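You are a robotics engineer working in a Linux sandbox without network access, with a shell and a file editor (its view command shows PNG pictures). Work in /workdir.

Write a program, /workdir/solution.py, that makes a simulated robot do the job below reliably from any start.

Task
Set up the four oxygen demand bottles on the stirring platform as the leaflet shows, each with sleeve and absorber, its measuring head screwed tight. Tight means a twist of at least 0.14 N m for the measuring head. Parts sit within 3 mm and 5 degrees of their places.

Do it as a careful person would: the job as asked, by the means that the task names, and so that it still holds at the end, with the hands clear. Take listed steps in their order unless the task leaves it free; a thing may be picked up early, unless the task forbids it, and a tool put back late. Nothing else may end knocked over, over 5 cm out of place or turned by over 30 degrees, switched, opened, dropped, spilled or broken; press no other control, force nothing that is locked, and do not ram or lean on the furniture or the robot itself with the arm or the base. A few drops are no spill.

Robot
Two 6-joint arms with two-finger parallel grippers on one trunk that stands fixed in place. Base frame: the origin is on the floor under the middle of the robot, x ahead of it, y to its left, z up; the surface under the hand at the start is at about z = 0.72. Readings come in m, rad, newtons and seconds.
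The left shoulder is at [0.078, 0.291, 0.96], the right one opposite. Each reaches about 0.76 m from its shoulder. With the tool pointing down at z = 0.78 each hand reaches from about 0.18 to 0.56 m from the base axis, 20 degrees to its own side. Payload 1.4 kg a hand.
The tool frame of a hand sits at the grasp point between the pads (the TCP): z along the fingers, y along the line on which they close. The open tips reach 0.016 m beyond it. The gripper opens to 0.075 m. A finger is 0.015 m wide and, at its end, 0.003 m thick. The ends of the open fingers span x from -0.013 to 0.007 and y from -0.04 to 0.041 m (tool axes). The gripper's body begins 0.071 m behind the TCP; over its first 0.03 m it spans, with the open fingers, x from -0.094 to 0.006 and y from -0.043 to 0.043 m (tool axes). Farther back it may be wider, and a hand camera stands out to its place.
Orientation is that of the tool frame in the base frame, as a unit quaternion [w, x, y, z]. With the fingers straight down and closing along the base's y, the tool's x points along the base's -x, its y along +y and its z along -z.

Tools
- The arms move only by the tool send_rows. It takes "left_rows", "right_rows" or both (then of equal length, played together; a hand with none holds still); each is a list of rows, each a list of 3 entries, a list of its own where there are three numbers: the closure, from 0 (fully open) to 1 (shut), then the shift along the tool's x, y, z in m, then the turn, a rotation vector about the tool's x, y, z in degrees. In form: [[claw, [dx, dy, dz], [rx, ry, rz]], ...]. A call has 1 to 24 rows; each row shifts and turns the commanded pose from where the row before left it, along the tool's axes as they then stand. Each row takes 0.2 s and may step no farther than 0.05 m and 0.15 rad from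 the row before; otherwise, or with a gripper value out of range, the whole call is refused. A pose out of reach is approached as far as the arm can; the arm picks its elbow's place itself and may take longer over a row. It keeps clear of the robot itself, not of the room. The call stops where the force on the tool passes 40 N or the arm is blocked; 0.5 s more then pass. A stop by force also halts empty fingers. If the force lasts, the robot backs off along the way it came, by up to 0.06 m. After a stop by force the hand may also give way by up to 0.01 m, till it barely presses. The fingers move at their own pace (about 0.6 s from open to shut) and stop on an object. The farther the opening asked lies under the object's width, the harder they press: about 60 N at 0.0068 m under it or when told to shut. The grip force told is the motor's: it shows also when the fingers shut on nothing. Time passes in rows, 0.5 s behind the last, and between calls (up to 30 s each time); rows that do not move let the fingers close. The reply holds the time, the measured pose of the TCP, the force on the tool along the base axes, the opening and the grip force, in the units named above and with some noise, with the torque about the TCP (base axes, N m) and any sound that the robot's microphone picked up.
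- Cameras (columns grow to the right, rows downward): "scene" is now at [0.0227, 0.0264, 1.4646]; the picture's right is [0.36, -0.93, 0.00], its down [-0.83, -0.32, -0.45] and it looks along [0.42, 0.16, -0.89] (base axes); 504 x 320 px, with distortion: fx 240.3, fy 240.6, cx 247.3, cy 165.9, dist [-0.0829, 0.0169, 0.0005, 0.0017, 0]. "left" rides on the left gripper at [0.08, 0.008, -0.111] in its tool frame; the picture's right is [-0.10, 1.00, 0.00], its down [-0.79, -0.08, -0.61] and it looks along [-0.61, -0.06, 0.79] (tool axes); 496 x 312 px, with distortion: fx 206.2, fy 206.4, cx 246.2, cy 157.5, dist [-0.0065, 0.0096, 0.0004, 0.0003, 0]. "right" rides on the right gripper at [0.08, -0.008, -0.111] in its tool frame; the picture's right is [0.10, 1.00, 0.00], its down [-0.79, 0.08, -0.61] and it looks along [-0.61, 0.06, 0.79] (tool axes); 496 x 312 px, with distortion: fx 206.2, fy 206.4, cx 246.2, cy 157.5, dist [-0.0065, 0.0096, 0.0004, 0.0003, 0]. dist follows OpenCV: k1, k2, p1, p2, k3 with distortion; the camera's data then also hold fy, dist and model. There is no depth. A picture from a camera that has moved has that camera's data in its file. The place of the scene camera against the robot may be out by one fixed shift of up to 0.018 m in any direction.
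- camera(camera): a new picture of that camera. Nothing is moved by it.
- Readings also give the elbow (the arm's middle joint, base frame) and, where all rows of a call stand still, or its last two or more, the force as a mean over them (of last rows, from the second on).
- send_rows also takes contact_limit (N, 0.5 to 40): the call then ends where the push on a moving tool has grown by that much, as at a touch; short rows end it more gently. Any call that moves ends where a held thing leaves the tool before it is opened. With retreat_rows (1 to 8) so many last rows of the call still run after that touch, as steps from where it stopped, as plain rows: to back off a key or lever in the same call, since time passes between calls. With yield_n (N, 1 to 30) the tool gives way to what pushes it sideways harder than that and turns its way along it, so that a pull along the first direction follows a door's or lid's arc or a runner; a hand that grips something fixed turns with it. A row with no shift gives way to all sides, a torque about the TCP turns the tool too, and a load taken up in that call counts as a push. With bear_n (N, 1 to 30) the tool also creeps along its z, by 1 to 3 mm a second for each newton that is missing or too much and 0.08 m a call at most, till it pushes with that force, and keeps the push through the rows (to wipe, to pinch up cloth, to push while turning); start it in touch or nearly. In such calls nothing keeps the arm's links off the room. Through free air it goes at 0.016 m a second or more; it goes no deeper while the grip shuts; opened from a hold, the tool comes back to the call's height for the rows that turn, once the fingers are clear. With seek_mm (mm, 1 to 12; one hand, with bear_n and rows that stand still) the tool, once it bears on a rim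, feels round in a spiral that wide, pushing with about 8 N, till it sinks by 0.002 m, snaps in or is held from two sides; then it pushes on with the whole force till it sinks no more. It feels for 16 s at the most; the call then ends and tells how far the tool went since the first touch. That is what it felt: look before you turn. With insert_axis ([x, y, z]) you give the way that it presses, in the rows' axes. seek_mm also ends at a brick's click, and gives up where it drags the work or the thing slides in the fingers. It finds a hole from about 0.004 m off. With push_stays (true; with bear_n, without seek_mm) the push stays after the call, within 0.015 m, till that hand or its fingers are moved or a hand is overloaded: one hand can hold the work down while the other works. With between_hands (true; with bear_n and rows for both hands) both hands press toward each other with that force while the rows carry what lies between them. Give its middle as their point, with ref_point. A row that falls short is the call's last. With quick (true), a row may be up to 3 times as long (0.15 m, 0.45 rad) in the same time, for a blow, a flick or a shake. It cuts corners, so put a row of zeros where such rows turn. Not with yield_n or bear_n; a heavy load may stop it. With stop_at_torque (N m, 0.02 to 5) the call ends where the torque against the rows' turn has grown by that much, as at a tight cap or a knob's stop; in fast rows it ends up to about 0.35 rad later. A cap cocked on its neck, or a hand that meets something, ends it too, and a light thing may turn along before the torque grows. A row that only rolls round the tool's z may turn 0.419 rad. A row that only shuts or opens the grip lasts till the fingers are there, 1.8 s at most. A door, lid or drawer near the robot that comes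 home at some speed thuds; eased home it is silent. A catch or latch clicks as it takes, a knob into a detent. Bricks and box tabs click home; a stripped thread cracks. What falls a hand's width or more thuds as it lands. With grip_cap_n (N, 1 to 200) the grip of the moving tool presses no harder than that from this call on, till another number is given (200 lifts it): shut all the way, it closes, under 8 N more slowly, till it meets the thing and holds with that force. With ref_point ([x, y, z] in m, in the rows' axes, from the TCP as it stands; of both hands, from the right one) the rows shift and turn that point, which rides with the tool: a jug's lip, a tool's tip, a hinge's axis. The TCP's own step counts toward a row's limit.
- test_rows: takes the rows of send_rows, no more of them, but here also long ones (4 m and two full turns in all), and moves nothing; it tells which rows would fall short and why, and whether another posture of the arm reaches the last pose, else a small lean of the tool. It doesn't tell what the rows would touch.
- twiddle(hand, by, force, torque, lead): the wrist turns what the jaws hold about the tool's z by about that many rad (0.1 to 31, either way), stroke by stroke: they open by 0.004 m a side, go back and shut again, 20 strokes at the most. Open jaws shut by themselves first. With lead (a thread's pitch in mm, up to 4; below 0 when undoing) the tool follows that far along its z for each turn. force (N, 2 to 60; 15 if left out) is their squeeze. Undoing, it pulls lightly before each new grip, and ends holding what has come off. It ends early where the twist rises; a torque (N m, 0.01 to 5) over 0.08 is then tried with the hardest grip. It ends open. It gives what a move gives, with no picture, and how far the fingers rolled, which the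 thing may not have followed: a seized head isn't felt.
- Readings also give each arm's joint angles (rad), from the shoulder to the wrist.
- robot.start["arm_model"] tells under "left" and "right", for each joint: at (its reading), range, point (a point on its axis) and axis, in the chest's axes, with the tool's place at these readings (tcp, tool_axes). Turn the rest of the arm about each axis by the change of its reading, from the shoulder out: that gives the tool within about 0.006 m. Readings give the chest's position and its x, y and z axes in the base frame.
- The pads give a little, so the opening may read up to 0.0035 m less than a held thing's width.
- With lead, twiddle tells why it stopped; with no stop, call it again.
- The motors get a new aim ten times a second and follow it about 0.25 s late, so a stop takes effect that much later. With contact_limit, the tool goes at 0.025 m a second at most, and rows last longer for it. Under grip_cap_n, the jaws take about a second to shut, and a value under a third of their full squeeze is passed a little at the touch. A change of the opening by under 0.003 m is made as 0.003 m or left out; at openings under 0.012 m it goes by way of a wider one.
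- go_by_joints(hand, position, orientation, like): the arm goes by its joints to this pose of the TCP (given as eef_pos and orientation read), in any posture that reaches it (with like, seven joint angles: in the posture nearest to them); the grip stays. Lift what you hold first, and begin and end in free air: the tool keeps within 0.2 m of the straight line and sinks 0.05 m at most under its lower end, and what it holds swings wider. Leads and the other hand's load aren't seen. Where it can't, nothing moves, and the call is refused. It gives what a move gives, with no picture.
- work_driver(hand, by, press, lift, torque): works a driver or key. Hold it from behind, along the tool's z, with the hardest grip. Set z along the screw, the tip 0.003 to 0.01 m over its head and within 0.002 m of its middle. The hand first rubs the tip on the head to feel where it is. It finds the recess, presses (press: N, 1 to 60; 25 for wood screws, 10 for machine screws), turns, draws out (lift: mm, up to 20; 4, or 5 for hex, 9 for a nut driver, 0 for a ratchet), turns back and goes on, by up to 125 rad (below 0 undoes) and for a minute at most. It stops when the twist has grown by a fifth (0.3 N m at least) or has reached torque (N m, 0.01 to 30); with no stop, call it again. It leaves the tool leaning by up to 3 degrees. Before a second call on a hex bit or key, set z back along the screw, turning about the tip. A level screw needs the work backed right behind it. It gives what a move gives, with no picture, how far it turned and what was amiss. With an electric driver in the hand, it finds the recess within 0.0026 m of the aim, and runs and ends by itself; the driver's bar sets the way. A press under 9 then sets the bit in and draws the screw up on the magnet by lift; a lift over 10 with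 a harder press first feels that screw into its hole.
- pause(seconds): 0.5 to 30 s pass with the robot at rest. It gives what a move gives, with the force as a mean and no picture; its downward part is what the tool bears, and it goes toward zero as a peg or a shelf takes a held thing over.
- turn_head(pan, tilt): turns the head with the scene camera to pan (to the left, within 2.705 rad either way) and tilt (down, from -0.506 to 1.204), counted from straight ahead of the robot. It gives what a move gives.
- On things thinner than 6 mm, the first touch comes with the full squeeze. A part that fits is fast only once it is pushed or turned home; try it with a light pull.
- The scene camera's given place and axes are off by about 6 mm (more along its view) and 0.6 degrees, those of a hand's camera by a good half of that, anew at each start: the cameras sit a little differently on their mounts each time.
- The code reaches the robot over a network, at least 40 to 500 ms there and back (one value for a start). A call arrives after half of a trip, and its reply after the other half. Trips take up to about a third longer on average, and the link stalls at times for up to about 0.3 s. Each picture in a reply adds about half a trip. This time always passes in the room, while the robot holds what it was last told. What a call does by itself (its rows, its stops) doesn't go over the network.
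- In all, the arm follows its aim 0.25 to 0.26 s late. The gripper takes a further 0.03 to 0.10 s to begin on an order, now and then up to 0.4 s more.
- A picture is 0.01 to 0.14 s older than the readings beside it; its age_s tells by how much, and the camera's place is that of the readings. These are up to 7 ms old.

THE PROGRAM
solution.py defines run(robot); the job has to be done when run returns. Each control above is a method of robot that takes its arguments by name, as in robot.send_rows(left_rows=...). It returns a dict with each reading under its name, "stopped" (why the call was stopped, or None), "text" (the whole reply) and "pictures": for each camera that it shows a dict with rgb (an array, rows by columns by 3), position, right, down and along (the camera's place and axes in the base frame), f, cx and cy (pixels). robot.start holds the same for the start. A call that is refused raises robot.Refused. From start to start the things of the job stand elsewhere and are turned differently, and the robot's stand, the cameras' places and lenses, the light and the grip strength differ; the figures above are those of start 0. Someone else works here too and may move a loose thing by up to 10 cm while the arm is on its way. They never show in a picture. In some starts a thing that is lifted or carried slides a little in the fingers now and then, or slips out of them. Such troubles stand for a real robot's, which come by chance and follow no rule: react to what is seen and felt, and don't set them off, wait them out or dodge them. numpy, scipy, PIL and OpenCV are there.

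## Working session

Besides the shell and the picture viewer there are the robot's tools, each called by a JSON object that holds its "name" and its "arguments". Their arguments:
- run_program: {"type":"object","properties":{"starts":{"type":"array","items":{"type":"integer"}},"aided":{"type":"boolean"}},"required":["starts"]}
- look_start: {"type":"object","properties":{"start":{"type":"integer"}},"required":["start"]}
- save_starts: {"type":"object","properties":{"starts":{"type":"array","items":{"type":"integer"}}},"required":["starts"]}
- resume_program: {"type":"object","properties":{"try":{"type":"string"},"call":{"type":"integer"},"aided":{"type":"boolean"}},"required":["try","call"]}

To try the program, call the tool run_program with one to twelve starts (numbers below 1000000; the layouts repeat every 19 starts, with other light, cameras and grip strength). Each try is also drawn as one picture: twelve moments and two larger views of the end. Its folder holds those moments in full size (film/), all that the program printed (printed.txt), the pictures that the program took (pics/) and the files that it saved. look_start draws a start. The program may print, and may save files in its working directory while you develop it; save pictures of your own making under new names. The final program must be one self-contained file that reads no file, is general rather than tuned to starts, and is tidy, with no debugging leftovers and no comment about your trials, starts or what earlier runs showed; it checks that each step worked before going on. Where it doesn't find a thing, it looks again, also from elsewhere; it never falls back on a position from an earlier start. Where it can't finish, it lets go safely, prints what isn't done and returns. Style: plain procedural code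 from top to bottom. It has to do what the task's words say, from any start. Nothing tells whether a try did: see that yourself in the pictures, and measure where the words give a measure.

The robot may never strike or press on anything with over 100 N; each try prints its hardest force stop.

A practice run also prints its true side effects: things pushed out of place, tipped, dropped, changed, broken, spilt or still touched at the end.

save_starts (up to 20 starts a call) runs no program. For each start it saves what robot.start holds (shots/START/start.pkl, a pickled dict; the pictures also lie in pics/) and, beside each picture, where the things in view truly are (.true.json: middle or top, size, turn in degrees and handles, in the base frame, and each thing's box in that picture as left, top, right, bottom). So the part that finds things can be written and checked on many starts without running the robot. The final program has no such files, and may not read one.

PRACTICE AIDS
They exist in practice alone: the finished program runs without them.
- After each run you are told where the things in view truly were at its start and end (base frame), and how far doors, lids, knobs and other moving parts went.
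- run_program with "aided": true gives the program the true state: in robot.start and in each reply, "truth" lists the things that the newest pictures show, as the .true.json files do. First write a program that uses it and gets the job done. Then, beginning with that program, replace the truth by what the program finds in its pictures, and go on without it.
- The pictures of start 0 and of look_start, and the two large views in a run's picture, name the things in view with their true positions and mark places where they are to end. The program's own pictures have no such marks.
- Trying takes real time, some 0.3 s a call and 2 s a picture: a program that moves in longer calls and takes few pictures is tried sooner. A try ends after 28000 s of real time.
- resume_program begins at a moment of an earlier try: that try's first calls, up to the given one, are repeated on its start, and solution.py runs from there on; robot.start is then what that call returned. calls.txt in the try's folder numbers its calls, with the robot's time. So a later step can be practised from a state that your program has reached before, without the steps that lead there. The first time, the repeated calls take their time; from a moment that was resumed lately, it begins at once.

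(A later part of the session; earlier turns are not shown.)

```bash
cd /workdir; cat src/d_motion.py src/e_plan.py
```

```text
# ---------------------------------------------------------------- moving

def play(hand, aims, **options):
    """Send the hand through these aims for its joints; False if it didn't get through."""
    arm = arms[hand]
    path, rows = [arm['aim']], []
    for aim in aims:
        move = forward(hand, aim)[2] @ (aim - path[-1])
        count = max(np.linalg.norm(move[:3]) / 0.04, np.linalg.norm(move[3:]) / 0.13,
                    np.abs(aim - path[-1]).max() / 0.12)
        path += list(np.linspace(path[-1], aim, int(count) + 2)[1:])
    poses = [forward(hand, aim)[:2] for aim in path]
    for (start, axes), (end, end_axes) in zip(poses, poses[1:]):
        turn = Rotation.from_matrix(axes.T @ end_axes).as_rotvec(degrees=True)
        rows.append([float(arm['claw']), ((end - start) @ axes).tolist(), turn.tolist()])
    for first in range(0, len(rows), 24):
        reply = job['robot'].send_rows(**{hand + '_rows': rows[first:first + 24]}, **options)
        take_readings(reply)
        arm.update(aim=path[:first + 25][-1], parked=False)
        if reply['stopped'] or 'short by' in reply['text']:
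            arm['aim'] = arm['q'] + sag(hand, arm['q'], arm['borne'] * (not reply['stopped']))
            return False
    return True


def spare_lead(hand):
    """By how much the aim leads the joints, beyond what the sag takes."""
    arm = arms[hand]
    return arm['aim'] - arm['q'] - sag(hand, arm['q'], arm['borne'])


def follow(hand, goals, press=0.0):
    """Lead the joints through these angles: each aim runs ahead by the friction and by the sag."""
    arm = arms[hand]
    last, aims = arm['q'], []
    lead = np.clip(spare_lead(hand) - arm['bias'], -FRICTION, FRICTION)
    weights = np.linspace(arm['borne'], arm['load'] - press, min(len(goals), 3) + 1)
    for i, goal in enumerate(goals):
        lead = np.clip(lead + (goal - last) * FRICTION / 0.002, -FRICTION, FRICTION)
        aims.append(goal + lead + arm['bias'] + sag(hand, goal, weights[:i + 2][-1]))
        last = goal
    arm['borne'] = weights[-1]
    return play(hand, aims)


def line(hand, point, axes, step=0.012, press=0.0):
    start, start_axes, _ = hand_frame(hand)
    turn = Rotation.from_matrix(start_axes.T @ axes).as_rotvec()
    count = max(np.linalg.norm(point - start) / step, np.linalg.norm(turn) / 0.08)
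    shares = np.linspace(0, 1, int(count) + 3)[1:, None]
    turned = start_axes @ Rotation.from_rotvec(shares * turn).as_matrix()
    return follow(hand, joints_for(hand, start + shares * (point - start), turned), press)


def lift(hand, rise, step=0.012, press=0.0):
    point, axes, _ = hand_frame(hand)
    return line(hand, point + UP * rise, axes, step, press)


def work_down(hand, drop):
    """Sink the aim as a whole while it circles, which frees the joints and what sits on a rim."""
    point, axes, _ = hand_frame(hand)
    shares = np.r_[np.linspace(0.1, 1, 10), 1]
    circle = heading(12 * shares) * 0.003 * np.sin(np.pi * shares)[:, None]
    steps = joints_for(hand, point - np.outer(drop * shares, UP), axes) - joints_for(hand, point, axes)
    steps[:, 3:5] += circle[:, :2] / 0.2
    return play(hand, arms[hand]['aim'] + steps)


def settle(hand, point, axes, lever=(0, 0, 0), aside=0.0007, above=0.002):
    """Trim the hand, by the wrist where that will do, till the lever's end is where it belongs."""
    arm = arms[hand]
    for _ in range(10):
        now, now_axes, _ = hand_frame(hand)
        error = point + axes @ lever - now - now_axes @ lever
        if np.hypot(*error[:2]) < aside and abs(error[2]) < above or np.abs(error).max() > 0.025:
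            break
        whole = joints_for(hand, point, axes) - arm['q']
        slopes = carried(forward(hand, arm['q'])[2], now_axes @ lever)
        step = np.r_[0, 0, 0, np.linalg.solve(slopes[:2, 3:5], error[:2]), 0]
        if abs(error[2] - slopes[2] @ step) > above or np.abs(step - whole)[3:].max() > 0.02:
            step = whole * (np.abs(whole) > [0.002, 0.002, 0.002, 0, 0, 0])
        lead = np.clip(spare_lead(hand) - arm['bias'], -FRICTION, FRICTION)
        change = 0.8 * (step + FRICTION * np.sign(step) - lead) * (np.abs(step) > 0.0012)
        if not change.any():
            break
        play(hand, [arm['aim'] + change / 2, arm['aim'] + change])
    lead = spare_lead(hand)
    arm['bias'] = np.clip(lead - np.clip(lead, -FRICTION, FRICTION), -0.02, 0.02)
    return np.linalg.norm(error) < 0.004 + above


def set_claw(hand, closure, **options):
    arms[hand]['claw'] = closure
    play(hand, [arms[hand]['aim']], **options)


def gap_of(closure):
    return FULL_OPENING * (1 - closure)


def cargo_balls(hand):
    """Balls that cover what the hand holds, in the tool frame."""
    thing = held(hand)
    if not thing:
        return np.zeros((0, 3)), np.zeros(0)
    (point, axes, _), (place, frame, _) = hand_frame(hand), thing_frame(thing)
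    radius, height = RADIUS[thing['kind']], HEIGHT[thing['kind']]
    centres = place + np.outer(np.linspace(0.5 * radius, height - 0.5 * radius, 5), frame[:, 2])
    return (centres - point) @ axes, np.full(5, 1.12 * radius)


def swept_balls(hand, points, axes):
    centres, radii = arm_balls(hand, points, axes, arms[hand]['opening'])
    cargo, sizes = cargo_balls(hand)
    cargo = points[..., None, :] + cargo @ np.swapaxes(axes, -1, -2)
    return np.concatenate([centres, cargo], -2), np.r_[radii, sizes]


def balls_now(hand):
    return swept_balls(hand, *hand_frame(hand)[:2])


def to_polar(hand, point, axes):
    """Reach, swing and height about the shoulder, the tool's turn from the swing, and its tilt."""
    azimuth, tilt = azimuth_and_tilt(axes)
    swing = bearing(shoulder(hand), point)
    return np.array([distance(shoulder(hand), point), swing, point[2],
                     (azimuth - swing + np.pi) % (2 * np.pi) - np.pi, tilt])


def from_polar(hand, polar):
    reach, swing, height, turn, tilt = np.moveaxis(np.asarray(polar, float), -1, 0)
    points = shoulder(hand) * [1, 1, 0] + heading(swing) * reach[..., None] + UP * height[..., None]
    return points, tool(swing + turn, tilt)


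def route(hand, corners):
    """Joint angles along these polar corners, and by how much they miss the clearance wanted."""
    path = [corners[0]]
    for corner in corners[1:]:
        count = np.abs((corner - path[-1]) / [0.03, 0.075, 0.025, 0.1, 0.07]).max()
        path += list(np.linspace(path[-1], corner, int(np.ceil(count)) + 1)[1:])
    joints = np.clip(joints_for(hand, *from_polar(hand, path + path[-1:])), LOWEST, HIGHEST)
    poses = [true_pose(hand, q)[:2] for q in joints]
    centres, radii = swept_balls(hand, *[np.array(part) for part in zip(*poses)])
    clutter = TABLE + (0.115 if len(loose('bottle')) else 0.05)
    gaps = np.stack([box_gap(centres, radii, obstacles()),
                     ball_gap(centres, radii, *balls_now(OTHER[hand])) - 0.015,
                     (centres[..., 2] - radii).min(-1) - clutter], 1)
    wanted = 0.025
    for end in (0, -1):
        away = distance(centres[:, 0], centres[end, 0])[:, None]
        wanted = np.minimum(wanted, gaps[end] - 0.002 + np.maximum(away - 0.01, 0) * [0.3, 0.3, 1.5])
    return joints[1:], np.maximum(wanted - gaps, 0).max(0) @ [1, 1, 0.2]


def travel(hand, point, axes):
    """Rise, cross over and come down to a pose, along the lowest way that is clear."""
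    start, end = to_polar(hand, *hand_frame(hand)[:2]), to_polar(hand, point, axes)
    lowest, best = min(start[2], end[2]), (None, np.inf)
    for extra, inner in itertools.product(np.arange(0, 1.12 - lowest, 0.025), (1.0, 0.3)):
        up, down = start.copy(), end.copy()
        up[2], down[2] = max(start[2], lowest + extra), max(end[2], lowest + extra)
        drawn_in = [np.r_[min(inner, up[0], down[0]), corner[1], max(up[2], down[2]), corner[3:]]
                    for corner in (up, down) if inner < 1]
        joints, lack = route(hand, [start, up, *drawn_in, down, end])
        if lack < best[1] - 0.001:
            best = joints, lack
        if best[1] <= 0.001:
            break
    arms[hand]['bias'] = arms[hand]['bias'] * 0.5
    return follow(hand, best[0]) and np.linalg.norm(hand_frame(hand)[0] - point) < 0.03


def park(hand):
    """Bring a hand beside the robot, out of the other hand's way and out of the scene picture."""
    if not arms[hand]['parked']:
        travel(hand, *from_polar(hand, [0.24, 1.4 * SIDE[hand], 1.03, 0, 0.15]))
        arms[hand]['parked'] = True


# ---------------------------------------------------------------- planning

TILTS = np.radians(np.arange(-40, 91, 5))
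TURNS = np.radians(np.arange(-104, 105, 8))
DETOUR = 4.0


def grip_pose(kind, place, azimuth, tilt):
    """The hand's pose for gripping a part that stands here; small parts go between the tips."""
    azimuth, tilt = np.broadcast_arrays(azimuth, tilt)
    axes, cos, sin = tool(azimuth, tilt), np.cos(tilt)[..., None], np.sin(tilt)[..., None]
    if kind in ('bottle', 'head'):
        return place + UP * np.full_like(cos, 0.077 if kind == 'bottle' else 0.038), axes
    touch = axes[..., 0] * (0.0067 * sin - 0.002 * cos) + axes[..., 2] * 0.012
    tips = np.maximum(0.016 * cos + 0.0067 * sin, 0.016 * cos - 0.004 * sin)
    return place - touch * [1, 1, 0] + UP * (tips + (0.039 if kind == 'sleeve' else 0.038)), axes


def strain(hand, points, axes, opening, boxes, rise):
    """A cost for working at each pose; infinite where the hand doesn't fit in or doesn't reach."""
    margin = np.minimum(*[joint_margin(joints_for(hand, points + UP * z, axes)) for z in (0, rise)])
    cost, within = np.full(margin.shape, np.inf), margin > 0.005
    centres, radii = arm_balls(hand, points[within], axes[within], opening)
    above = centres[..., 2] - radii - TABLE
    gap = np.minimum(box_gap(centres, radii, boxes), above.min(-1))
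    over_racks = above[:, 2 * len(FINGER_BALLS):].min(-1)
    cost[within] = np.where(gap > 0.003, 4 * np.exp(-gap / 0.008) + ramp(over_racks, 0.035, 0.01)
                            + np.exp(-margin[within] / 0.1), np.inf)
    return cost


def grip_costs(kind, place, boxes):
    """The cost of gripping a part at this place, by hand, tilt and turn; what has failed costs more."""
    costs = []
    for hand in SIDE:
        azimuths = bearing(shoulder(hand), place) + TURNS
        points, axes = grip_pose(kind, place, azimuths, TILTS[:, None])
        costs.append(strain(hand, points, axes, gap_of(GRIP[kind]['claw']), boxes,
                            max(GRIP[kind]['hover'], 0.05)))
        for spot, same_hand, tilt, azimuth in job['failed'][kind]:
            unlike = ((TILTS[:, None] - tilt) / 0.2) ** 2 + ((azimuths - azimuth) / 0.3) ** 2
            costs[-1] += (distance(spot, place) < 0.02) * (0.5 + (hand == same_hand) * np.exp(-unlike))
    return np.array(costs) + 0.4 * TURNS ** 2 + 0.4 * (TILTS[:, None] - 0.45) ** 2


def best_carry(start, start_costs, end, end_costs):
    """The cheapest hand, tilt and azimuths for carrying a part upright between two places."""
    total = start_costs.min(-1) + end_costs.min(-1)
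    best = np.unravel_index(total.argmin(), total.shape)
    hand = list(SIDE)[best[0]]
    return {'cost': total.min(), 'hand': hand, 'tilt': TILTS[best[1]], 'end': end,
            'take': bearing(shoulder(hand), start) + TURNS[start_costs[best].argmin()],
            'give': bearing(shoulder(hand), end) + TURNS[end_costs[best].argmin()]}


def part_on(support, kind):
    return next((thing for thing in every(kind) if thing['on'] is support), None)


def vacant(kind):
    """What still waits for a part of this kind, from the side farthest from where those stand."""
    supports = [thing for thing in every(FIT[kind]['on'])
                if (thing['on'] or kind == 'bottle') and not part_on(thing, kind)]
    return sorted(supports, key=lambda thing: foot(thing)[1], reverse=kind in ('absorber', 'head'))


def next_carry(kind):
    """The part to take next, so that the others can follow, its support and how to carry it."""
    parts, supports, filled, carries = loose(kind), vacant(kind), [], []
    for part, support in itertools.product(parts, supports):
        if distance(foot(part), foot(support)) < 0.03:
            parts, supports = [part], [support]
    for support in supports[:len(parts)]:
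        end = foot(support) + UP * FIT[kind]['let go']
        gone = [foot(part) for part in parts if filled]
        there = grip_costs(kind, end, obstacles(gone + [end]) + filled)
        carries.append([])
        for part in parts:
            here = grip_costs(kind, foot(part), obstacles(gone + [foot(part)]) + filled)
            carry = best_carry(foot(part), here, end, there)
            carry['least'] = min(carry['cost'], here.min() + there.min() + DETOUR,
                                 100 if filled else 1000)
            carry['direct'] = carry['cost'] < here.min() + there.min() + DETOUR
            carries[-1].append(carry)
        filled = filled + posts(kind, end)
    order = min(itertools.permutations(range(len(parts)), len(carries)),
                key=lambda order: sum(row[i]['least'] for row, i in zip(carries, order)))
    return parts[order[0]], supports[0], carries[0][order[0]]


def bare_spots(view):
    """Places among the parts at which the scene picture shows nothing but the bench."""
    x, y = np.meshgrid(np.arange(0.22, 0.75, 0.035), np.arange(-0.3, 0.6, 0.035))
    spots = np.stack([x.ravel(), y.ravel(), np.full(x.size, TABLE)], 1)
    spots = spots[[cv2.pointPolygonTest(job['bench'], tuple(spot[:2]), True) > -0.03 for spot in spots]]
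    spots = spots[box_gap(spots[:, None], 0.05, obstacles()) > 0]
    disc = np.vstack([heading(np.arange(16) * np.pi / 8) * r for r in (0.01, 0.02, 0.03, 0.04)])
    light = np.log(cv2.GaussianBlur(view['rgb'].mean(2), (0, 0), 1) + 4)
    rough = np.abs(light - cv2.GaussianBlur(light, (0, 0), 2.5))
    roughness = sample(rough, pixels(view, spots[:, None] + disc)).max(1)
    plain = roughness < max(np.percentile(roughness, 25) * 1.5, 0.02)
    return spots[plain & ~hidden_by_robot(view, spots[:, None] + disc).any(1)]


def plan_detour(part, view, end, later):
    """How to carry a part to a bare spot, from which it can go on to its end among later boxes."""
    kind, start = part['kind'], foot(part)
    here = grip_costs(kind, start, obstacles([start]))
    there = grip_costs(kind, end, later([start, end]))
    best = {'cost': np.inf}
    spots = bare_spots(view)
    for spot in spots[np.argsort(distance(spots, start) + 1.5 * distance(spots, end))[:70]]:
        carry = best_carry(start, here, spot, grip_costs(kind, spot, obstacles([start])))
        if carry['cost'] < best['cost'] and distance(spot, start) > 0.03:
            carry['cost'] += best_carry(spot, grip_costs(kind, spot, later([start])), end, there)['cost']
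            best = min(best, carry, key=lambda option: option['cost'])
    return best


def with_bottles_in(clear_at):
    """The obstacles as they will be once the bottles stand in the rings."""
    boxes = obstacles(list(clear_at) + [foot(bottle) for bottle in loose('bottle')])
    for ring in every('ring'):
        if all(distance(foot(ring), place) > 0.02 for place in clear_at):
            boxes = boxes + posts('bottle', foot(ring))
    return boxes


def shut_in(part):
    """Whether the bottles, once in the rings, will be badly in the way of taking this part."""
    now, later = [grip_costs(part['kind'], foot(part), boxes([foot(part)])).min()
                  for boxes in (obstacles, with_bottles_in)]
    return later > now + 2.5


def viewpoint(hand, spot, beside=None):
    """A free pose from which the hand's camera sees a spot, well aside of another eye if given."""
    grid = np.meshgrid(np.arange(0.2, 0.62, 0.04), bearing(shoulder(hand), spot) + TURNS * 0.7,
                       np.arange(0.88, 1.05, 0.04), 0, np.arange(0.0, 1.1, 0.2))
    polar = np.stack([values.ravel() for values in grid], 1)
    polar[:, 3] = (bearing(from_polar(hand, polar)[0], spot) - polar[:, 1] + np.pi) % (2 * np.pi) - np.pi
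    points, axes = from_polar(hand, polar)
    place, turn = arms[hand]['mount']
    rays = points + axes @ place - spot
    right, down, along = -np.einsum('ni,nij->jn', rays, axes @ turn)
    merit = 1 / (np.linalg.norm(rays, axis=1) + 0.1) * (1 - 0.1 * polar[:, 3] ** 2)
    if beside is not None:
        merit *= np.linalg.norm(np.cross(unit(rays), unit(beside - spot)), axis=1) ** 2
    merit *= ((np.abs(right) < 0.2 * along) & (np.abs(down) < 0.45 * along) & (along > 0.19)
              & (unit(rays)[:, 2] > 0.15) & (joint_margin(joints_for(hand, points, axes)) > 0.05))
    best = np.argsort(-merit)[:min(np.count_nonzero(merit), 600)]
    centres, radii = arm_balls(hand, points[best], axes[best], FULL_OPENING)
    other = arm_balls(OTHER[hand], *hand_frame(OTHER[hand])[:2], arms[OTHER[hand]]['opening'])
    free = ((box_gap(centres, radii, obstacles()) > 0.035) & (ball_gap(centres, radii, *other) > 0.05)
            & ((centres[..., 2] - radii).min(-1) > TABLE + 0.13))
    sight = spot + unit(rays[best])[:, None] * np.arange(0.035, 0.3, 0.015)[:, None]
    width = np.zeros(sight.shape[1])
    room = np.minimum(box_gap(sight, width, obstacles([spot])), ball_gap(sight, width, *other))
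    merit = merit[best] * free * (0.1 + ramp(room, -0.005, 0.015))
    return (points[best[merit.argmax()]], axes[best[merit.argmax()]]) if merit.any() else None


def turning_pose(head, azimuth, tilt, height):
    """The hand's pose for gripping a head on its bottle; the higher the grip, the shorter it is."""
    axes = tool(azimuth, tilt)
    return foot(head) + UP * height - axes[..., 2] * (height - 0.038) / 2, axes


def turning_costs(hand, head, height):
    """The cost of gripping a head on its bottle, by tilt and turn."""
    points, axes = turning_pose(head, bearing(shoulder(hand), foot(head)) + TURNS, TILTS[:, None], height)
    return strain(hand, points, axes, gap_of(0.15), obstacles([foot(head)]), 0.035)


def plan_strokes(head):
    """The hand, tilt and azimuths that give the longest easy stroke for running a head down."""
    best = (-np.inf, None)
    for hand in SIDE:
        costs = turning_costs(hand, head, 0.038) + 0.2 * TURNS ** 2 + 0.3 * np.abs(TILTS[:, None])
        for steps in range(2, 16):
            worst = np.lib.stride_tricks.sliding_window_view(costs, steps + 1, 1).max(-1)
            tilt, last = np.unravel_index(worst.argmin(), worst.shape)
            azimuths = bearing(shoulder(hand), foot(head)) + TURNS[[last + steps, last]]
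            option = (1.2 * np.log(steps) - worst.min(), (hand, TILTS[tilt], *azimuths))
            best = max(best, option, key=lambda option: option[0])
    return best[1]


def holding_pose(bottle, azimuth, tilt):
    axes = tool(azimuth, tilt)
    return foot(bottle) + UP * 0.077 - axes[..., 2] * 0.008, axes


def plan_tightening(head):
    """Poses for one hand to hold the bottle while the other turns the head by 24 degrees."""
    best = (np.inf, None)
    for hand in SIDE:
        holder, place = OTHER[hand], foot(head)
        grid = np.meshgrid(bearing(shoulder(holder), place) + TURNS, np.radians([66, 70, 74, 78, 82]))
        azimuths, tilts = [values.ravel() for values in grid]
        points, axes = holding_pose(head['on'], azimuths, tilts)
        holds = strain(holder, points, axes, gap_of(0.1), obstacles([place]), 0.1)
        costs = turning_costs(hand, head, 0.048)
        within = np.isfinite(costs)
        turns = bearing(shoulder(hand), place) + TURNS
        poses = [part[within] for part in turning_pose(head, turns, TILTS[:, None], 0.048)]
        balls = arm_balls(hand, *poses, gap_of(0.2))
        for i in np.argsort(holds):
            if holds[i] >= best[0]:
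                break
            gap = ball_gap(*balls, *arm_balls(holder, points[i], axes[i], GRIP['bottle']['width']))
            total = costs + holds[i]
            total[within] += np.where(gap > 0.004, 4 * np.exp(-gap / 0.012), np.inf)
            worst = np.lib.stride_tricks.sliding_window_view(total, 4, 1).max(-1)
            tilt, last = np.unravel_index(worst.argmin(), worst.shape)
            option = (worst.min(), (hand, TILTS[tilt], *turns[[last + 3, last]], azimuths[i], tilts[i]))
            best = min(best, option, key=lambda option: option[0])
    return best[1]
```

```bash
cd /workdir; cat src/f_survey.py src/g_handle.py src/h_run.py
```

```text
# ---------------------------------------------------------------- looking around

# Reach, swing, height, turn and tilt, as for the left hand.
SEARCH_POSES = [
    ('left', [(0.26, 0.6, 1.02, 0, 0.25), (0.26, -0.3, 1.0, 0, 0.25), (0.4, -0.7, 0.97, 0.7, 0.3),
              (0.36, 0.1, 0.97, -0.6, 0.6)]),
    ('right', [(0.26, 0, 1.02, 0, 0.25), (0.3, -0.7, 1.0, 0, 0.25), (0.42, -0.9, 0.97, 0.7, 0.3),
               (0.36, -0.2, 0.97, -0.6, 0.6)]),
    ('left', [(0.22, 1.1, 0.98, 0, 0.0), (0.34, 0.6, 0.98, 0.3, 0.2), (0.22, 0.2, 0.98, 0, 0.0),
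              (0.22, -0.5, 0.98, -0.5, 0.0)]),
    ('right', [(0.22, 0.3, 0.98, 0, 0.0), (0.34, -0.3, 0.98, 0.5, 0.2), (0.24, -0.7, 0.98, -0.3, 0.0)])]


def wake_up(robot):
    """Clear the scene camera's view and find where the hands' cameras sit."""
    job.update(robot=robot, random=np.random.default_rng(0), leaflet=[], failed={kind: [] for kind in PROFILE})
    things.clear()
    begin_belief()
    take_readings(robot.start)
    first = {}
    for hand, arm in arms.items():
        picture = robot.start['pictures'][hand]
        point, axes, _ = forward(hand, arm['q'])
        arm['mount'] = (picture['position'] - point) @ axes, axes.T @ picture_axes(picture)
        first[hand] = new_view(hand, picture)
    for hand, arm in arms.items():
        point, axes = from_polar(hand, [0.24, 1.4 * SIDE[hand], 1.03, 0, 0.15])
        orientation = np.roll(Rotation.from_matrix(axes).as_quat(), 1)
        take_readings(robot.go_by_joints(hand=hand, position=point.tolist(),
                                         orientation=orientation.tolist()))
        arm.update(aim=inverse(hand, point, axes), parked=True)
        locate_mount(hand, [first[hand], photograph(hand)])
    take_readings(robot.turn_head(pan=0.2, tilt=1.03))


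def sweep_bench(hand, poses):
    """Take pictures with a hand's camera from these polar poses, given as for the left hand."""
    park(OTHER[hand])
    views = []
    for pose in poses:
        travel(hand, *from_polar(hand, np.multiply(pose, [1, SIDE[hand], 1, SIDE[hand], 1])))
        views.append(keep(look(hand)))
    park(hand)
    return [view for view in views if view['trusted']]


def missing():
    return [kind for kind in PROFILE if len(every(kind)) < 4]


def overview():
    """A scene picture with both hands out of it."""
    for hand in SIDE:
        park(hand)
    job['overview'] = look('scene')
    return job['overview']


def search(views):
    """Find what is missing from the map, from more and more sides; False if something stays so."""
    for hand, poses in [(None, None)] + SEARCH_POSES:
        if hand:
            views += sweep_bench(hand, poses)
        for thing in [thing for thing in things if thing['missed'] >= 3 and not thing['on']]:
            forget(thing)
        for kind in missing():
            detect(views, kind, 0.25)
        if not missing():
            return True
    return False


def survey():
    """Map the bench: first from the head, then with each hand, which also gauges the arms."""
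    view = overview()
    detect([view], 'ring', 0.3)
    if len(every('ring')) == 4:
        job['leaflet'] = find_leaflet(view)
    for kind in ('head', 'sleeve', 'bottle'):
        detect([view], kind, 0.35)
    views = [digest(view)]
    for hand, poses in SEARCH_POSES[:2]:
        views += sweep_bench(hand, poses)
    found = search(views)
    if found:
        job['leaflet'] = job['leaflet'] or find_leaflet(view)
        job['bench'] = cv2.convexHull(np.float32([foot(thing)[:2] for thing in things]))
    return found


# ---------------------------------------------------------------- taking and placing

def attach(thing, hand):
    """From now on count a gripped thing from the hand; the pads have centred it between them."""
    (point, axes, hand_slopes), (place, _, slopes) = hand_frame(hand), thing_frame(thing)
    out = unit(np.cross(axes[:, 1], UP))
    frame = np.column_stack([out, axes[:, 1], np.cross(out, axes[:, 1])])
    slopes = frame.T @ (slopes - carried(hand_slopes, place - point))[:3] * [[1], [0], [1]]
    restate(thing['at'], np.r_[(place - point) @ frame * [1, 0, 1], 0, 0],
            [0.0007, 0.0003, 0.0005, 0.008, 0.015], np.eye(5, 3) @ slopes)
    arms[hand].update(grip=axes.T @ frame, load=GRIP[thing['kind']]['weight'])
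    thing.update(hand=hand, on=None)


def detach(thing, support):
    """A thing that is let go should rest on its support or, without one, where it was held."""
    place, _, slopes = thing_frame(support or thing)
    fit = FIT[thing['kind']]
    level = place[2] + fit['rest'] if support else LEVEL[thing['kind']]
    restate(thing['at'], [place[0], place[1], level, 0, 0], [fit['aside']] * 2 + [0.004, 0.02, 0.02],
            np.eye(5, 2) @ slopes[:2])
    thing['hand'] = None


def stand(thing, support):
    """Note that a thing is known to rest upright on this support, or else on the bench."""
    place, _, slopes = thing_frame(support or thing)
    level = place[2] + FIT[thing['kind']]['rest'] if support else LEVEL[thing['kind']]
    restate(thing['at'][2:], [level, 0, 0], [0.0004, 0.006, 0.006],
            slopes[2:5] * [[bool(support)], [0], [0]])
    thing['on'] = support


def holding(hand, kind):
    return 0.4 * GRIP[kind]['width'] < arms[hand]['opening'] < GRIP[kind]['width'] + 0.008


def close_in(hand, marks, pose, hover):
    """Bring the open fingers down to a pose, looking as they go; False if none of the marks shows."""
    if not travel(hand, pose()[0] + UP * hover, pose()[1]):
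        return False
    if not shown(marks, [hand]) and not shown(marks, [hand]):
        marks[0]['missed'] += 3
        return False
    settle(hand, pose()[0] + UP * hover, pose()[1], aside=0.002, above=0.004)
    line(hand, *pose())
    if settle(hand, *pose(), aside=0.0012) and shown(marks, [hand]):
        if settle(hand, *pose(), (0, 0, 0.008), 0.0008, 0.0012):
            return True
    lift(hand, hover)
    return False


def take(part, hand, azimuth, tilt):
    """Grip a part and lift it clear; False, with the hand open and clear, if that didn't work."""
    kind, grip = part['kind'], GRIP[part['kind']]
    park(OTHER[hand])
    set_claw(hand, grip['claw'], grip_cap_n=grip['squeeze'])
    if not close_in(hand, [part], lambda: grip_pose(kind, foot(part), azimuth, tilt), grip['hover']):
        return False
    set_claw(hand, 1.0)
    if not holding(hand, kind):
        set_claw(hand, grip['claw'])
        lift(hand, grip['hover'])
        return False
    attach(part, hand)
    lift(hand, 0.045, 0.008)
    return True


def upright_over(hand, place, azimuth):
    """The hand's pose that stands the held part at this place, and the lever to the part's foot."""
    (point, axes, _), (spot, frame, _) = hand_frame(hand), thing_frame(held(hand))
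    lever, up = (spot - point) @ axes, frame[:, 2] @ axes
    axes = tool(azimuth, np.arctan2(-up[0], -up[2]))
    return place - axes @ lever, axes, lever


def watch(hand, spot):
    """Bring the other hand's camera to see a spot from the side; return the cameras that see it."""
    other = OTHER[hand]
    pose = viewpoint(other, spot, camera_frame({'camera': hand})[0])
    if not pose:
        return [hand, 'scene']
    set_claw(other, 0.0)
    travel(other, *pose)
    return [hand, other]


def line_up(hand, place, azimuth, cameras, support, aside):
    """Trim till the cameras show the held part at its place; False if they don't show the two."""
    part = held(hand)
    for _ in range(5):
        settle(hand, *upright_over(hand, place(), azimuth), aside=0.7 * aside, above=0.0015)
        unsettle(part, 0.15)
        views = [look(camera) for camera in cameras]
        if not all(any(shows(view, thing) for view in views) for thing in (part, support) if thing):
            return False
        error = place() - foot(part)
        if np.hypot(*error[:2]) < aside and abs(error[2]) < 0.0025:
            break
    return np.hypot(*error[:2]) < 2.5 * aside


def lower(hand, place, azimuth, slack):
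    """Lower the held part's foot to a place; False if it is held up by more than the slack."""
    part = held(hand)
    line(hand, *upright_over(hand, place, azimuth)[:2], 0.004)
    for _ in range(2):
        if foot(part)[2] - place[2] > slack:
            work_down(hand, 0.006)
    return foot(part)[2] - place[2] < slack


def insert(hand, support, azimuth, cameras):
    """Lower the held part into or onto its support, trying again where it lands on the rim."""
    part = held(hand)
    fit = FIT[part['kind']]

    def at(height):
        return lambda: foot(support) + UP * height

    for _ in range(4):
        if not holding(hand, part['kind']):
            return False
        unsettle(part, 0.7)
        if (line_up(hand, at(fit['clear'] + 0.012), azimuth, cameras, support, 0.002)
                and line_up(hand, at(fit['rim'] + 0.004), azimuth, cameras, support, fit['aside'])
                and lower(hand, at(fit['rim'] - 0.009)(), azimuth, 0.005)
                and lower(hand, at(fit['let go'])(), azimuth, 0.004)):
            return True
        lift(hand, at(fit['clear'] + 0.012)()[2] - foot(part)[2], 0.006)
        unsettle(part, 1.5)
        unsettle(support, 0.7)
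    return False


def let_go(hand, support):
    """Take the weight off the hand, open it and lift it clear of the part."""
    part = held(hand)
    arms[hand]['load'] = 0.0
    lift(hand, 0.0)
    detach(part, support)
    set_claw(hand, GRIP[part['kind']]['claw'])
    lift(hand, GRIP[part['kind']]['hover'], 0.008)


def inspect(thing):
    """Look at a thing with one hand's camera after the other; whether one of them shows it."""
    for hand in SIDE:
        park(OTHER[hand])
        pose = viewpoint(hand, foot(thing) + UP * 0.7 * HEIGHT[thing['kind']])
        if pose and travel(hand, *pose) and shown([thing], [hand]):
            return True
    return False


def seated(part, support, cameras):
    """Whether the cameras show a part upright in the middle of its support, at the right height."""
    if not shown([part], cameras) and not inspect(part):
        forget(part)
        return False
    place, axes, _ = thing_frame(part)
    if (distance(place, foot(support)) < 0.0045 and axes[2, 2] > np.cos(0.08)
            and abs(place[2] - foot(support)[2] - FIT[part['kind']]['rest']) < 0.0035):
        stand(part, support)
    return bool(part['on'])


def put_on(hand, support, azimuth):
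    """Carry the held part to its support, put it in or on, and see that it sits right."""
    part = held(hand)
    fit = FIT[part['kind']]
    travel(hand, *upright_over(hand, foot(support) + UP * (fit['clear'] + 0.02), azimuth)[:2])
    if not holding(hand, part['kind']):
        return False
    cameras = watch(hand, foot(support) + UP * (fit['rim'] + 0.005))
    if not insert(hand, support, azimuth, cameras):
        return False
    let_go(hand, support)
    return seated(part, support, cameras)


def put_down(hand, spot, azimuth):
    """Stand the held part at a free spot."""
    part = held(hand)
    park(OTHER[hand])
    travel(hand, *upright_over(hand, spot + UP * 0.05, azimuth)[:2])
    cameras = watch(hand, spot + UP * 0.04)
    if not holding(hand, part['kind']):
        return False
    unsettle(part, 0.7)
    above = 0.027 if part['kind'] == 'absorber' else 0.012
    line_up(hand, lambda: spot + UP * above, azimuth, cameras, None, 0.001)
    lower(hand, spot - UP * 0.002, azimuth, 0.004)
    let_go(hand, None)
    return shown([part], cameras)


def carry_out(part, support, carry):
    """Take a part and put it on a support or, without one, on the bench."""
    hand, kind, home = carry['hand'], part['kind'], foot(part).copy()
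    if not take(part, hand, carry['take'], carry['tilt']):
        job['failed'][kind].append((home, hand, carry['tilt'], carry['take']))
    elif put_on(hand, support, carry['give']) if support else put_down(hand, carry['end'], carry['give']):
        return True
    else:
        job['failed'][kind].append((carry['end'], hand, carry['tilt'], carry['give']))
    if part['hand'] and holding(hand, kind) and home[2] < TABLE + 0.015:
        put_down(hand, home, carry['take'])
    recover(part, hand)
    return False


def recover(part, hand):
    """After a failed step, get the hands empty and the map right again."""
    if part['hand']:
        arms[hand]['load'] = 0.0
        forget(part)
        set_claw(hand, GRIP[part['kind']]['claw'])
        lift(hand, 0.04)
    search([overview()])


def fill(kind):
    """Bring a part of this kind to the next support that waits for one."""
    part, support, carry = next_carry(kind)
    if not carry['direct']:
        carry = plan_detour(part, overview(), carry['end'], obstacles)
    return np.isfinite(carry['cost']) and carry_out(part, support if carry.get('direct') else None, carry)


# ---------------------------------------------------------------- screwing

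def turn(hand, head, tilt, height, start, end, press=0.0, lead=0.0):
    """Swing the hand about the head's axis from one azimuth to another."""
    azimuths = np.linspace(start, end, int(abs(end - start) / 0.07) + 3)[1:]
    points, axes = turning_pose(head, azimuths, tilt, height)
    return follow(hand, joints_for(hand, points + np.outer(azimuths - start, UP * lead), axes), press)


def shaken(head):
    """Note that a head and its bottle may have shifted together, and that the head may have sunk."""
    bottle = head['on']
    loosen(bottle['at'], [0.001, 0.001, 0, 0.005, 0.005])
    place, axes, slopes = thing_frame(bottle)
    lever = axes[:, 2] * (foot(head)[2] - place[2])
    restate(head['at'], np.r_[place + lever, belief['mean'][bottle['at'][3:]]],
            [0.0004, 0.0004, 0.0008, 0.005, 0.005], carried(slopes, lever)[:5])


def regrip(hand, head, tilt, height, start, end):
    """Open, swing back, look at the head and grip it anew."""
    set_claw(hand, 0.15)
    turn(hand, head, tilt, height, end, start)
    settle(hand, *turning_pose(head, start, tilt, height), aside=0.0012)
    shaken(head)
    seen = shown([head], [hand])
    settle(hand, *turning_pose(head, start, tilt, height), aside=0.001)
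    return seen


def slack_of(head):
    """How far a head stands above the end of its thread."""
    return foot(head)[2] - foot(head['on'])[2] - SCREWED_HEIGHT


def run_down(head, total, press):
    """Turn a head with one hand, pressing on it so that its bottle stands fast in the ring."""
    plan = plan_strokes(head)
    if not plan:
        return False
    hand, tilt, start, end = plan
    park(OTHER[hand])
    set_claw(hand, 0.1, grip_cap_n=60)
    if not close_in(hand, [head], lambda: turning_pose(head, start, tilt, 0.038), 0.05):
        return False
    for strokes_left in reversed(range(int(np.ceil(total / (start - end))))):
        set_claw(hand, 1.0)
        give = forward(hand, arms[hand]['q'])[2][2] ** 2 @ (1 / STIFFNESS)
        force = min(press, 0.075 / give)
        lift(hand, 0.0, press=force)
        lead = THREAD_LEAD * (slack_of(head) > 0)
        turn(hand, head, tilt, 0.038, start, end, force, lead)
        belief['mean'][head['at'][2]] -= lead * (start - end)
        line(hand, *turning_pose(head, end, tilt, 0.038))
        if strokes_left:
            regrip(hand, head, tilt, 0.038, start, end)
    set_claw(hand, 0.1)
    lift(hand, 0.05, 0.008)
    shaken(head)
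    look(hand)
    return force


def tighten(head, plan):
    """Hold the bottle with one hand and turn the head with the other till both feel it stop."""
    hand, tilt, start, end, hold_azimuth, hold_tilt = plan
    holder, bottle, tight = OTHER[hand], head['on'], False
    park(hand)
    set_claw(holder, 0.08, grip_cap_n=60)
    if not close_in(holder, [bottle, head], lambda: holding_pose(bottle, hold_azimuth, hold_tilt), 0.11):
        return False
    set_claw(holder, 1.0)
    set_claw(hand, 0.15, grip_cap_n=60)
    if holding(holder, 'bottle') and close_in(hand, [head], lambda: turning_pose(head, start, tilt, 0.048), 0.035):
        for _ in range(36):
            set_claw(hand, 1.0)
            azimuth = start
            while azimuth > end + 0.01 and not tight and holding(hand, 'head'):
                turn(hand, head, tilt, 0.048, azimuth, azimuth - 0.06)
                azimuth -= 0.06
                tight = arms[hand]['twist'] - arms[holder]['twist'] > 1.3
            turn(hand, head, tilt, 0.048, azimuth, azimuth + 0.05)
            if tight or not regrip(hand, head, tilt, 0.048, start, azimuth + 0.05):
                break
        set_claw(hand, 0.15)
        lift(hand, 0.035, 0.008)
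    park(hand)
    set_claw(holder, 0.08)
    lift(holder, 0.11, 0.01)
    return tight


def screw_on(head):
    """Run a head down its thread and make it tight; True once that has been felt and seen."""
    total = THREAD_TURN + 0.8
    for _ in range(3):
        if run_down(head, total, 7.0):
            plan = plan_tightening(head)
            tight = tighten(head, plan) if plan else run_down(head, 2.5, 26.0) > 18
            if tight and slack_of(head) < 0.0015:
                return True
        total = max(slack_of(head), 0) / THREAD_LEAD + 0.8
    return False


# ---------------------------------------------------------------- the job

def run(robot):
    wake_up(robot)
    if not survey():
        print('Nothing done; not found:', ', '.join(missing()))
        return
    for part in [thing for thing in things if thing['kind'] in ('sleeve', 'head') and shut_in(thing)]:
        end = platform()[0] + UP * (0.09 if part['kind'] == 'sleeve' else 0.119)
        carry = plan_detour(part, overview(), end, with_bottles_in)
        if np.isfinite(carry['cost']):
            carry_out(part, None, carry)
    for kind in FIT:
        for _ in range(12):
            if not vacant(kind) or not loose(kind):
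                break
            fill(kind)
            for head in every('head'):
                if head['on'] and 'tight' not in head:
                    head['tight'] = screw_on(head)
        if vacant(kind):
            print('Not done:', kind)
            break
    overview()
    print([head.get('tight') for head in every('head')])
```

```bash
cd /workdir; cat dev.py e18.py; cat lg.sh calls.py; ls *.py
```

```text
# ================================================================ practice wrapper
import pickle, time, traceback, os
np.set_printoptions(precision=4, suppress=True, linewidth=200)
DEV = {'log': [], 'truth': None}


class Tap:
    def __init__(self, robot):
        self.robot, self.start, self.Refused = robot, robot.start, robot.Refused

    def __getattr__(self, name):
        def call(**kw):
            r = getattr(self.robot, name)(**kw)
            if r.get('truth') is not None:
                DEV['truth'] = r['truth']
            slim = dict(r, pictures={c: {k: v for k, v in p.items() if k != 'rgb'} for c, p in (r.get('pictures') or {}).items()})
            DEV['log'].append((name, {k: v for k, v in kw.items() if 'rows' not in k}, slim))
            if r.get('stopped') or 'short by' in r['text'] or 'sound' in r['text'] or 'heard' in r['text']:
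                say('>>', [l[:200] for l in r['text'].split('\n') if not any(l.startswith(k) for k in ['time_s', 'left_', 'right_', 'chest', 'head pan', 'taken', 'stops so']) and 'allow a turn' not in l])
            return r
        return call


def say(*a):
    if 'out' not in DEV:
        DEV['out'] = open('dev.txt', 'w')
    print('#%d' % len(DEV['log']), *a, file=DEV['out'], flush=True)


def state():
    return {'belief': belief, 'arms': arms, 'things': things, 'job': {k: v for k, v in job.items() if k not in ('robot', 'overview')},
            'overview': {k: v for k, v in job.get('overview', {}).items() if k not in ('maps', 'rgb', 'free', 'fits', 'bodies')}}


def spy(name, after):
    inner = globals()[name]

    def outer(*a, **k):
        r = inner(*a, **k)
        after(r, *a, **k)
        return r
    globals()[name] = outer


def tag(t):
    if 'tag' not in t:
        DEV['n'] = DEV.get('n', -1) + 1
        t['tag'] = t['kind'][0] + str(DEV['n'])
    return t['tag']


def told(v, _):
    say('look', v['camera'], 'ok' if v['trusted'] else 'UNTRUSTED', ' '.join((tag(t) if f['seen'] else tag(t).upper()) + '!' * int(f['surprise'] > 16) + '*' * bool(t['hand']) for t in things if (f := v['fits'].get(id(t)))))
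    DEV.setdefault('fits', {})[len(DEV['log'])] = {tag(t): {k: (np.float32(x) if k == 'uv' else x) for k, x in f.items() if k not in ('points', 'normals', 'stripe')} for t in things if (f := v['fits'].get(id(t)))}


spy('digest', told)
spy('add_thing', lambda r, kind, place: say('new', tag(things[-1]), place))
real_run = globals().get('run')


def run(robot):
    t0 = time.process_time()
    try:
        dev_main(Tap(robot))
    except Exception:
        print(traceback.format_exc()[-350:])
    finally:
        pickle.dump({'log': DEV['log'], 'fits': DEV.get('fits'), 'marks': DEV.get('marks'), 'start': robot.start, 'state': state()}, open('data.pkl', 'wb'))
        print('calls', len(DEV['log']), 'cpu', round(time.process_time() - t0))


def dev_main(robot):
    real_run(robot)


def true_of(t):
    c = [x for x in DEV['truth'] or [] if t['kind'] in x['name'].replace('oxygen demand ', '')]
    if not c:
        return None
    p = foot(t) + UP * HEIGHT[t['kind']] / 2
    x = min(c, key=lambda x: np.linalg.norm(x['centre'] - p))
    return x if np.linalg.norm(x['centre'] - p) < 0.05 else None


def mm(v):
    return (np.array(v) * 1e3).round(1).tolist()


def lined(r, hand, place, azimuth, cameras, support, aside):
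    t = held(hand)
    a, b = true_of(t), support and (true_of(support) if support['kind'] != 'ring' else None)
    x = belief['mean'][t['at']]
    say('line_up', r, tag(t), 'err', mm(foot(t) - place()), 'in hand', mm(x[:3]), np.degrees(x[3:]).round(1), 'open', arms[hand]['opening'],
        *(['TRUE', mm(np.array(a['centre'][:2]) - b['centre'][:2]) if b else '', 'dz', mm(a['foot_top_z'][0] - foot(t)[2]), 'tilt', a['tilt']] if a else []))


def sat(r, t, s, cameras):
    height = FIT[t['kind']]['rest']
    a = true_of(t)
    say('seated', r, tag(t), mm(foot(t) - foot(s) - UP * height), np.degrees(belief['mean'][t['at'][3:]]).round(1), *(['TRUE', a['foot_top_z'][0], a['tilt']] if a else []))


def swung(r, hand, head, *a):
    h, b = true_of(head), true_of(head['on'])
    say('regrip', r, 'slack', mm(slack_of(head)), *(['TRUE', h['foot_top_z'][0], 'yaw', (h['yaw'] - b['yaw']) % 360, b['yaw'], 'tilt', h['tilt'], b['tilt']] if h and b else []))


def before(name, note):
    inner = globals()[name]

    def outer(*a, **k):
        note(*a, **k)
        return inner(*a, **k)
    globals()[name] = outer


def mark():
    DEV.setdefault('marks', {})[len(DEV['log'])] = pickle.dumps(state())


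spy('line_up', lined)
spy('seated', sat)
spy('regrip', swung)
spy('lower', lambda r, hand, place, az, slack: say('lower', r, mm(foot(held(hand)) - place)))
spy('take', lambda r, part, hand, *a: say('take', r, tag(part), 'open', arms[hand]['opening'], arms[hand]['squeeze']))
spy('close_in', lambda r, hand, t, pose, hover: say('close_in', r, hand, tag(t[0]), mm(hand_frame(hand)[0] - pose()[0])))
spy('travel', lambda r, hand, p, a: r or say('TRAVEL FAILED', hand, p, hand_frame(hand)[0]))
spy('plan_strokes', lambda r, head: say('strokes', r and (r[0], np.degrees(r[1:]).round())))
spy('plan_tightening', lambda r, head: say('tightening', r and (r[0], np.degrees(r[1:]).round())))
spy('turn', lambda r, hand, head, tilt, height, start, end, *a: end < start and say('turn', hand[0], round(np.degrees(end)), round(np.degrees(azimuth_and_tilt(hand_frame(hand)[1])[0]), 1), 'T', arms[hand]['twist'], arms[OTHER[hand]]['twist'], 'Fz', DEV['log'][-1][2][hand + '_ft_force'][2]))
spy('screw_on', lambda r, head: say('SCREWED', r, tag(head), mm(slack_of(head))))
before('carry_out', lambda part, support, c: say('CARRY', tag(part), foot(part), support and tag(support), c['hand'], np.degrees([c['tilt'], c['take'], c['give']]).round(), round(c['cost'], 1)))
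before('recover', lambda part, hand: (say('RECOVER', tag(part)), print('recover', tag(part), len(DEV['log']), end='; ')))
before('fill', lambda kind: mark())
before('screw_on', lambda head: mark())
# compact log: lg.sh run lo hi [all]
awk -v lo=$2 -v hi=$3 '{n=substr($1,2)+0} n>=lo && n<=hi' runs/$1*/dev.txt | if [ -z "$4" ]; then grep -v " look "; else cat; fi | sed 's/  */ /g; s/, /,/g' | cut -c1-170
# calls.py run lo hi kind: readings and the truth of the things of a kind that change
from show import *
D=data(sys.argv[1]);last={}
for i in range(int(sys.argv[2]),int(sys.argv[3])+1):
    n,k,r=D['log'][i-1];t=[(np.round(np.array(x['centre'])*1e3).astype(int).tolist(),x['tilt']) for x in r.get('truth') or [] if sys.argv[4] in x['name']]
    new=[x for x in t if not any(np.abs(np.subtract(x[0],y[0])).max()<2 and abs(x[1]-y[1])<2 for y in last.get('t',[]))];last['t']=last.get('t',[])+new
    h=sys.argv[5] if len(sys.argv)>5 else 'left'
    if n=='camera':
        if new: print(i,k['camera'],new)
    else: print(i,round(r['time_s']),np.round(np.array(r[h+'_eef_pos'])*1e3).astype(int).tolist(),'o',r[h+'_opening'],'g',r[h+'_grasp_force'],'F',r[h+'_ft_force'],(r['stopped'] or '')[:40],*new)
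calls.py
crop.py
crop2.py
dev.py
e1.py
e10.py
e11.py
e12.py
e13.py
e14.py
e15.py
e16.py
e17.py
e18.py
e19.py
e2.py
e20.py
e3.py
e4.py
e5.py
e6.py
e7.py
e8.py
e9.py
ed.py
geo.py
kin.py
lay.py
lib0.py
lib1.py
lib2.py
off.py
p1.py
p2.py
p3.py
p4.py
p5.py
replay.py
show.py
sim.py
solution.py
t1.py
t10.py
t11.py
t12.py
t13.py
t14.py
t15.py
t16.py
t17.py
t18.py
t19.py
t2.py
t20.py
t21.py
t22.py
t23.py
t24.py
t25.py
t26.py
t27.py
t28.py
t29.py
t3.py
t30.py
t4.py
t5.py
t6.py
t7.py
t8.py
t9.py
tape.py
truth3.py
vis0.py
```

```bash
cd /workdir; ls runs/026_start8; wc -l runs/026_start8/dev.txt; grep -n "tighten\|run_down\|screw_on" runs/026_start8/dev.txt | head -40
```

```text
calls.txt
data.pkl
dev.txt
film
film.png
pics
printed.txt
solution.py
492 runs/026_start8/dev.txt
298:#672 tightening ('right', array([ 75.,  68.,  44., -78.,  74.]))
351:#849 tightening ('left', array([  5.,  -2., -26.,  -8.,  78.]))
404:#1041 tightening ('left', array([ 10.,   4., -20.,  -5.,  82.]))
471:#1256 tightening ('left', array([  35.,  -86., -110.,   76.,   78.]))
```

```bash
cd /workdir; sh lg.sh 026_start8 560 900
```

```text
#567 line_up True h5 err [0.5,0.8,0.3] in hand [-2.4,0.0,-37.3] [-0.2 0.4] open 0.051 TRUE [-1.0,0.0] dz -0.2 tilt 1
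#577 line_up True h5 err [0.4,0.8,25.1] in hand [-2.7,0.0,-37.2] [-0.2 0.4] open 0.051 TRUE [-1.0,0.0] dz 0.0 tilt 1
#578 lower True [0.2,-0.4,-0.3]
#579 lower True [1.4,-0.3,2.5]
#584 seated True h5 [0.7,0.2,0.0] [0. 0.] TRUE 0.867 0
#584 strokes ('left',array([ 15.,58.,-62.]))
#595 close_in True left h5 [-0.0,0.3,-0.1]
#599 turn l -62 -61.7 T 0.08 0.02 Fz 8.0
#607 regrip True slack 6.6 TRUE 0.866 yaw 358.0 -147.0 tilt 0 0
#611 turn l -62 -61.6 T 0.1 0.0 Fz 7.0
#617 regrip True slack 5.2 TRUE 0.864 yaw 238.0 -147.0 tilt 0 0
#621 turn l -62 -61.2 T 0.04 -0.04 Fz 6.7
#629 regrip True slack 3.9 TRUE 0.863 yaw 119.0 -147.0 tilt 0 0
#633 turn l -62 -61.1 T 0.03 -0.01 Fz 6.9
#640 regrip True slack 2.7 TRUE 0.862 yaw 1.0 -148.0 tilt 0 0
#644 turn l -62 -61.3 T 0.08 0.02 Fz 6.8
#650 regrip True slack 1.6 TRUE 0.86 yaw 244.0 -151.0 tilt 0 0
#654 turn l -62 -61.0 T 0.11 -0.02 Fz 6.7
#664 regrip True slack 0.4 TRUE 0.859 yaw 133.0 -160.0 tilt 0 0
#668 turn l -62 -61.3 T 0.1 -0.01 Fz 6.8
#672 tightening ('right',array([ 75.,68.,44.,-78.,74.]))
#684 close_in True left b11 [-0.2,-0.4,-0.1]
#702 close_in True right h5 [-0.2,0.4,-0.8]
#704 turn r 65 65.7 T 0.26 -0.22 Fz -0.6
#705 turn r 61 62.6 T 0.33 -0.2 Fz -0.2
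#706 turn r 58 59.1 T 0.32 -0.27 Fz -0.4
#707 turn r 55 56.2 T 0.62 -0.59 Fz 0.1
#708 turn r 51 55.0 T 1.26 -1.15 Fz 0.1
#715 SCREWED True h5 0.2
#715 CARRY h6 [ 0.4284 -0.3204 0.7202] b13 right [50. -3. 56.] 0.5
#728 close_in True right h6 [-0.1,-0.6,-0.4]
#730 take True h6 open 0.0506 36.6
#741 line_up True h6 err [0.4,-1.3,-1.7] in hand [0.1,-0.1,-37.7] [-0.1 0.3] open 0.0506 TRUE [-2.0,-1.0] dz -0.5 tilt 1
#745 line_up True h6 err [-0.5,0.2,1.6] in hand [0.2,-0.1,-37.8] [-0.2 0.4] open 0.0506 TRUE [-3.0,0.0] dz 0.3 tilt 1
#747 lower True [1.3,1.1,0.5]
#748 lower True [-0.1,2.5,3.4]
#753 seated True h6 [2.2,0.4,0.0] [0. 0.] TRUE 0.867 0
#753 strokes ('left',array([ 20.,31.,-89.]))
#769 close_in True left h6 [-0.4,0.3,-0.6]
#773 turn l -89 -88.8 T 0.07 -0.02 Fz 5.9
#782 regrip True slack 7.3 TRUE 0.866 yaw 250.0 4.0 tilt 0 0
#786 turn l -89 -88.5 T 0.11 0.0 Fz 8.6
#794 regrip True slack 6.2 TRUE 0.864 yaw 132.0 3.0 tilt 0 0
#798 turn l -89 -89.1 T 0.01 -0.01 Fz 4.4
#805 regrip True slack 4.8 TRUE 0.863 yaw 16.0 -1.0 tilt 0 0
#809 turn l -89 -88.6 T 0.03 -0.02 Fz 9.2
#817 regrip True slack 3.7 TRUE 0.862 yaw 259.0 -3.0 tilt 0 0
#821 turn l -89 -89.2 T 0.1 0.02 Fz 5.9
#827 regrip True slack 2.3 TRUE 0.86 yaw 143.0 -7.0 tilt 0 0
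#831 turn l -89 -88.7 T 0.08 -0.01 Fz 8.7
#841 regrip True slack 1.2 TRUE 0.859 yaw 25.0 -8.0 tilt 0 0
#845 turn l -89 -88.6 T 0.13 -0.03 Fz 7.3
#849 tightening ('left',array([ 5.,-2.,-26.,-8.,78.]))
#869 close_in True right b13 [0.6,2.0,2.6]
#882 close_in True left h6 [-0.2,0.5,-1.1]
#884 turn l -5 -3.2 T 0.3 -0.28 Fz 0.5
#885 turn l -8 -4.6 T 0.72 -0.5 Fz 0.7
#886 turn l -12 -4.9 T 1.12 -0.93 Fz -0.5
#893 SCREWED True h6 0.1
#893 CARRY h7 [ 0.4526 -0.2145 0.7197] b12 right [40. 12. 51.] 0.3
```

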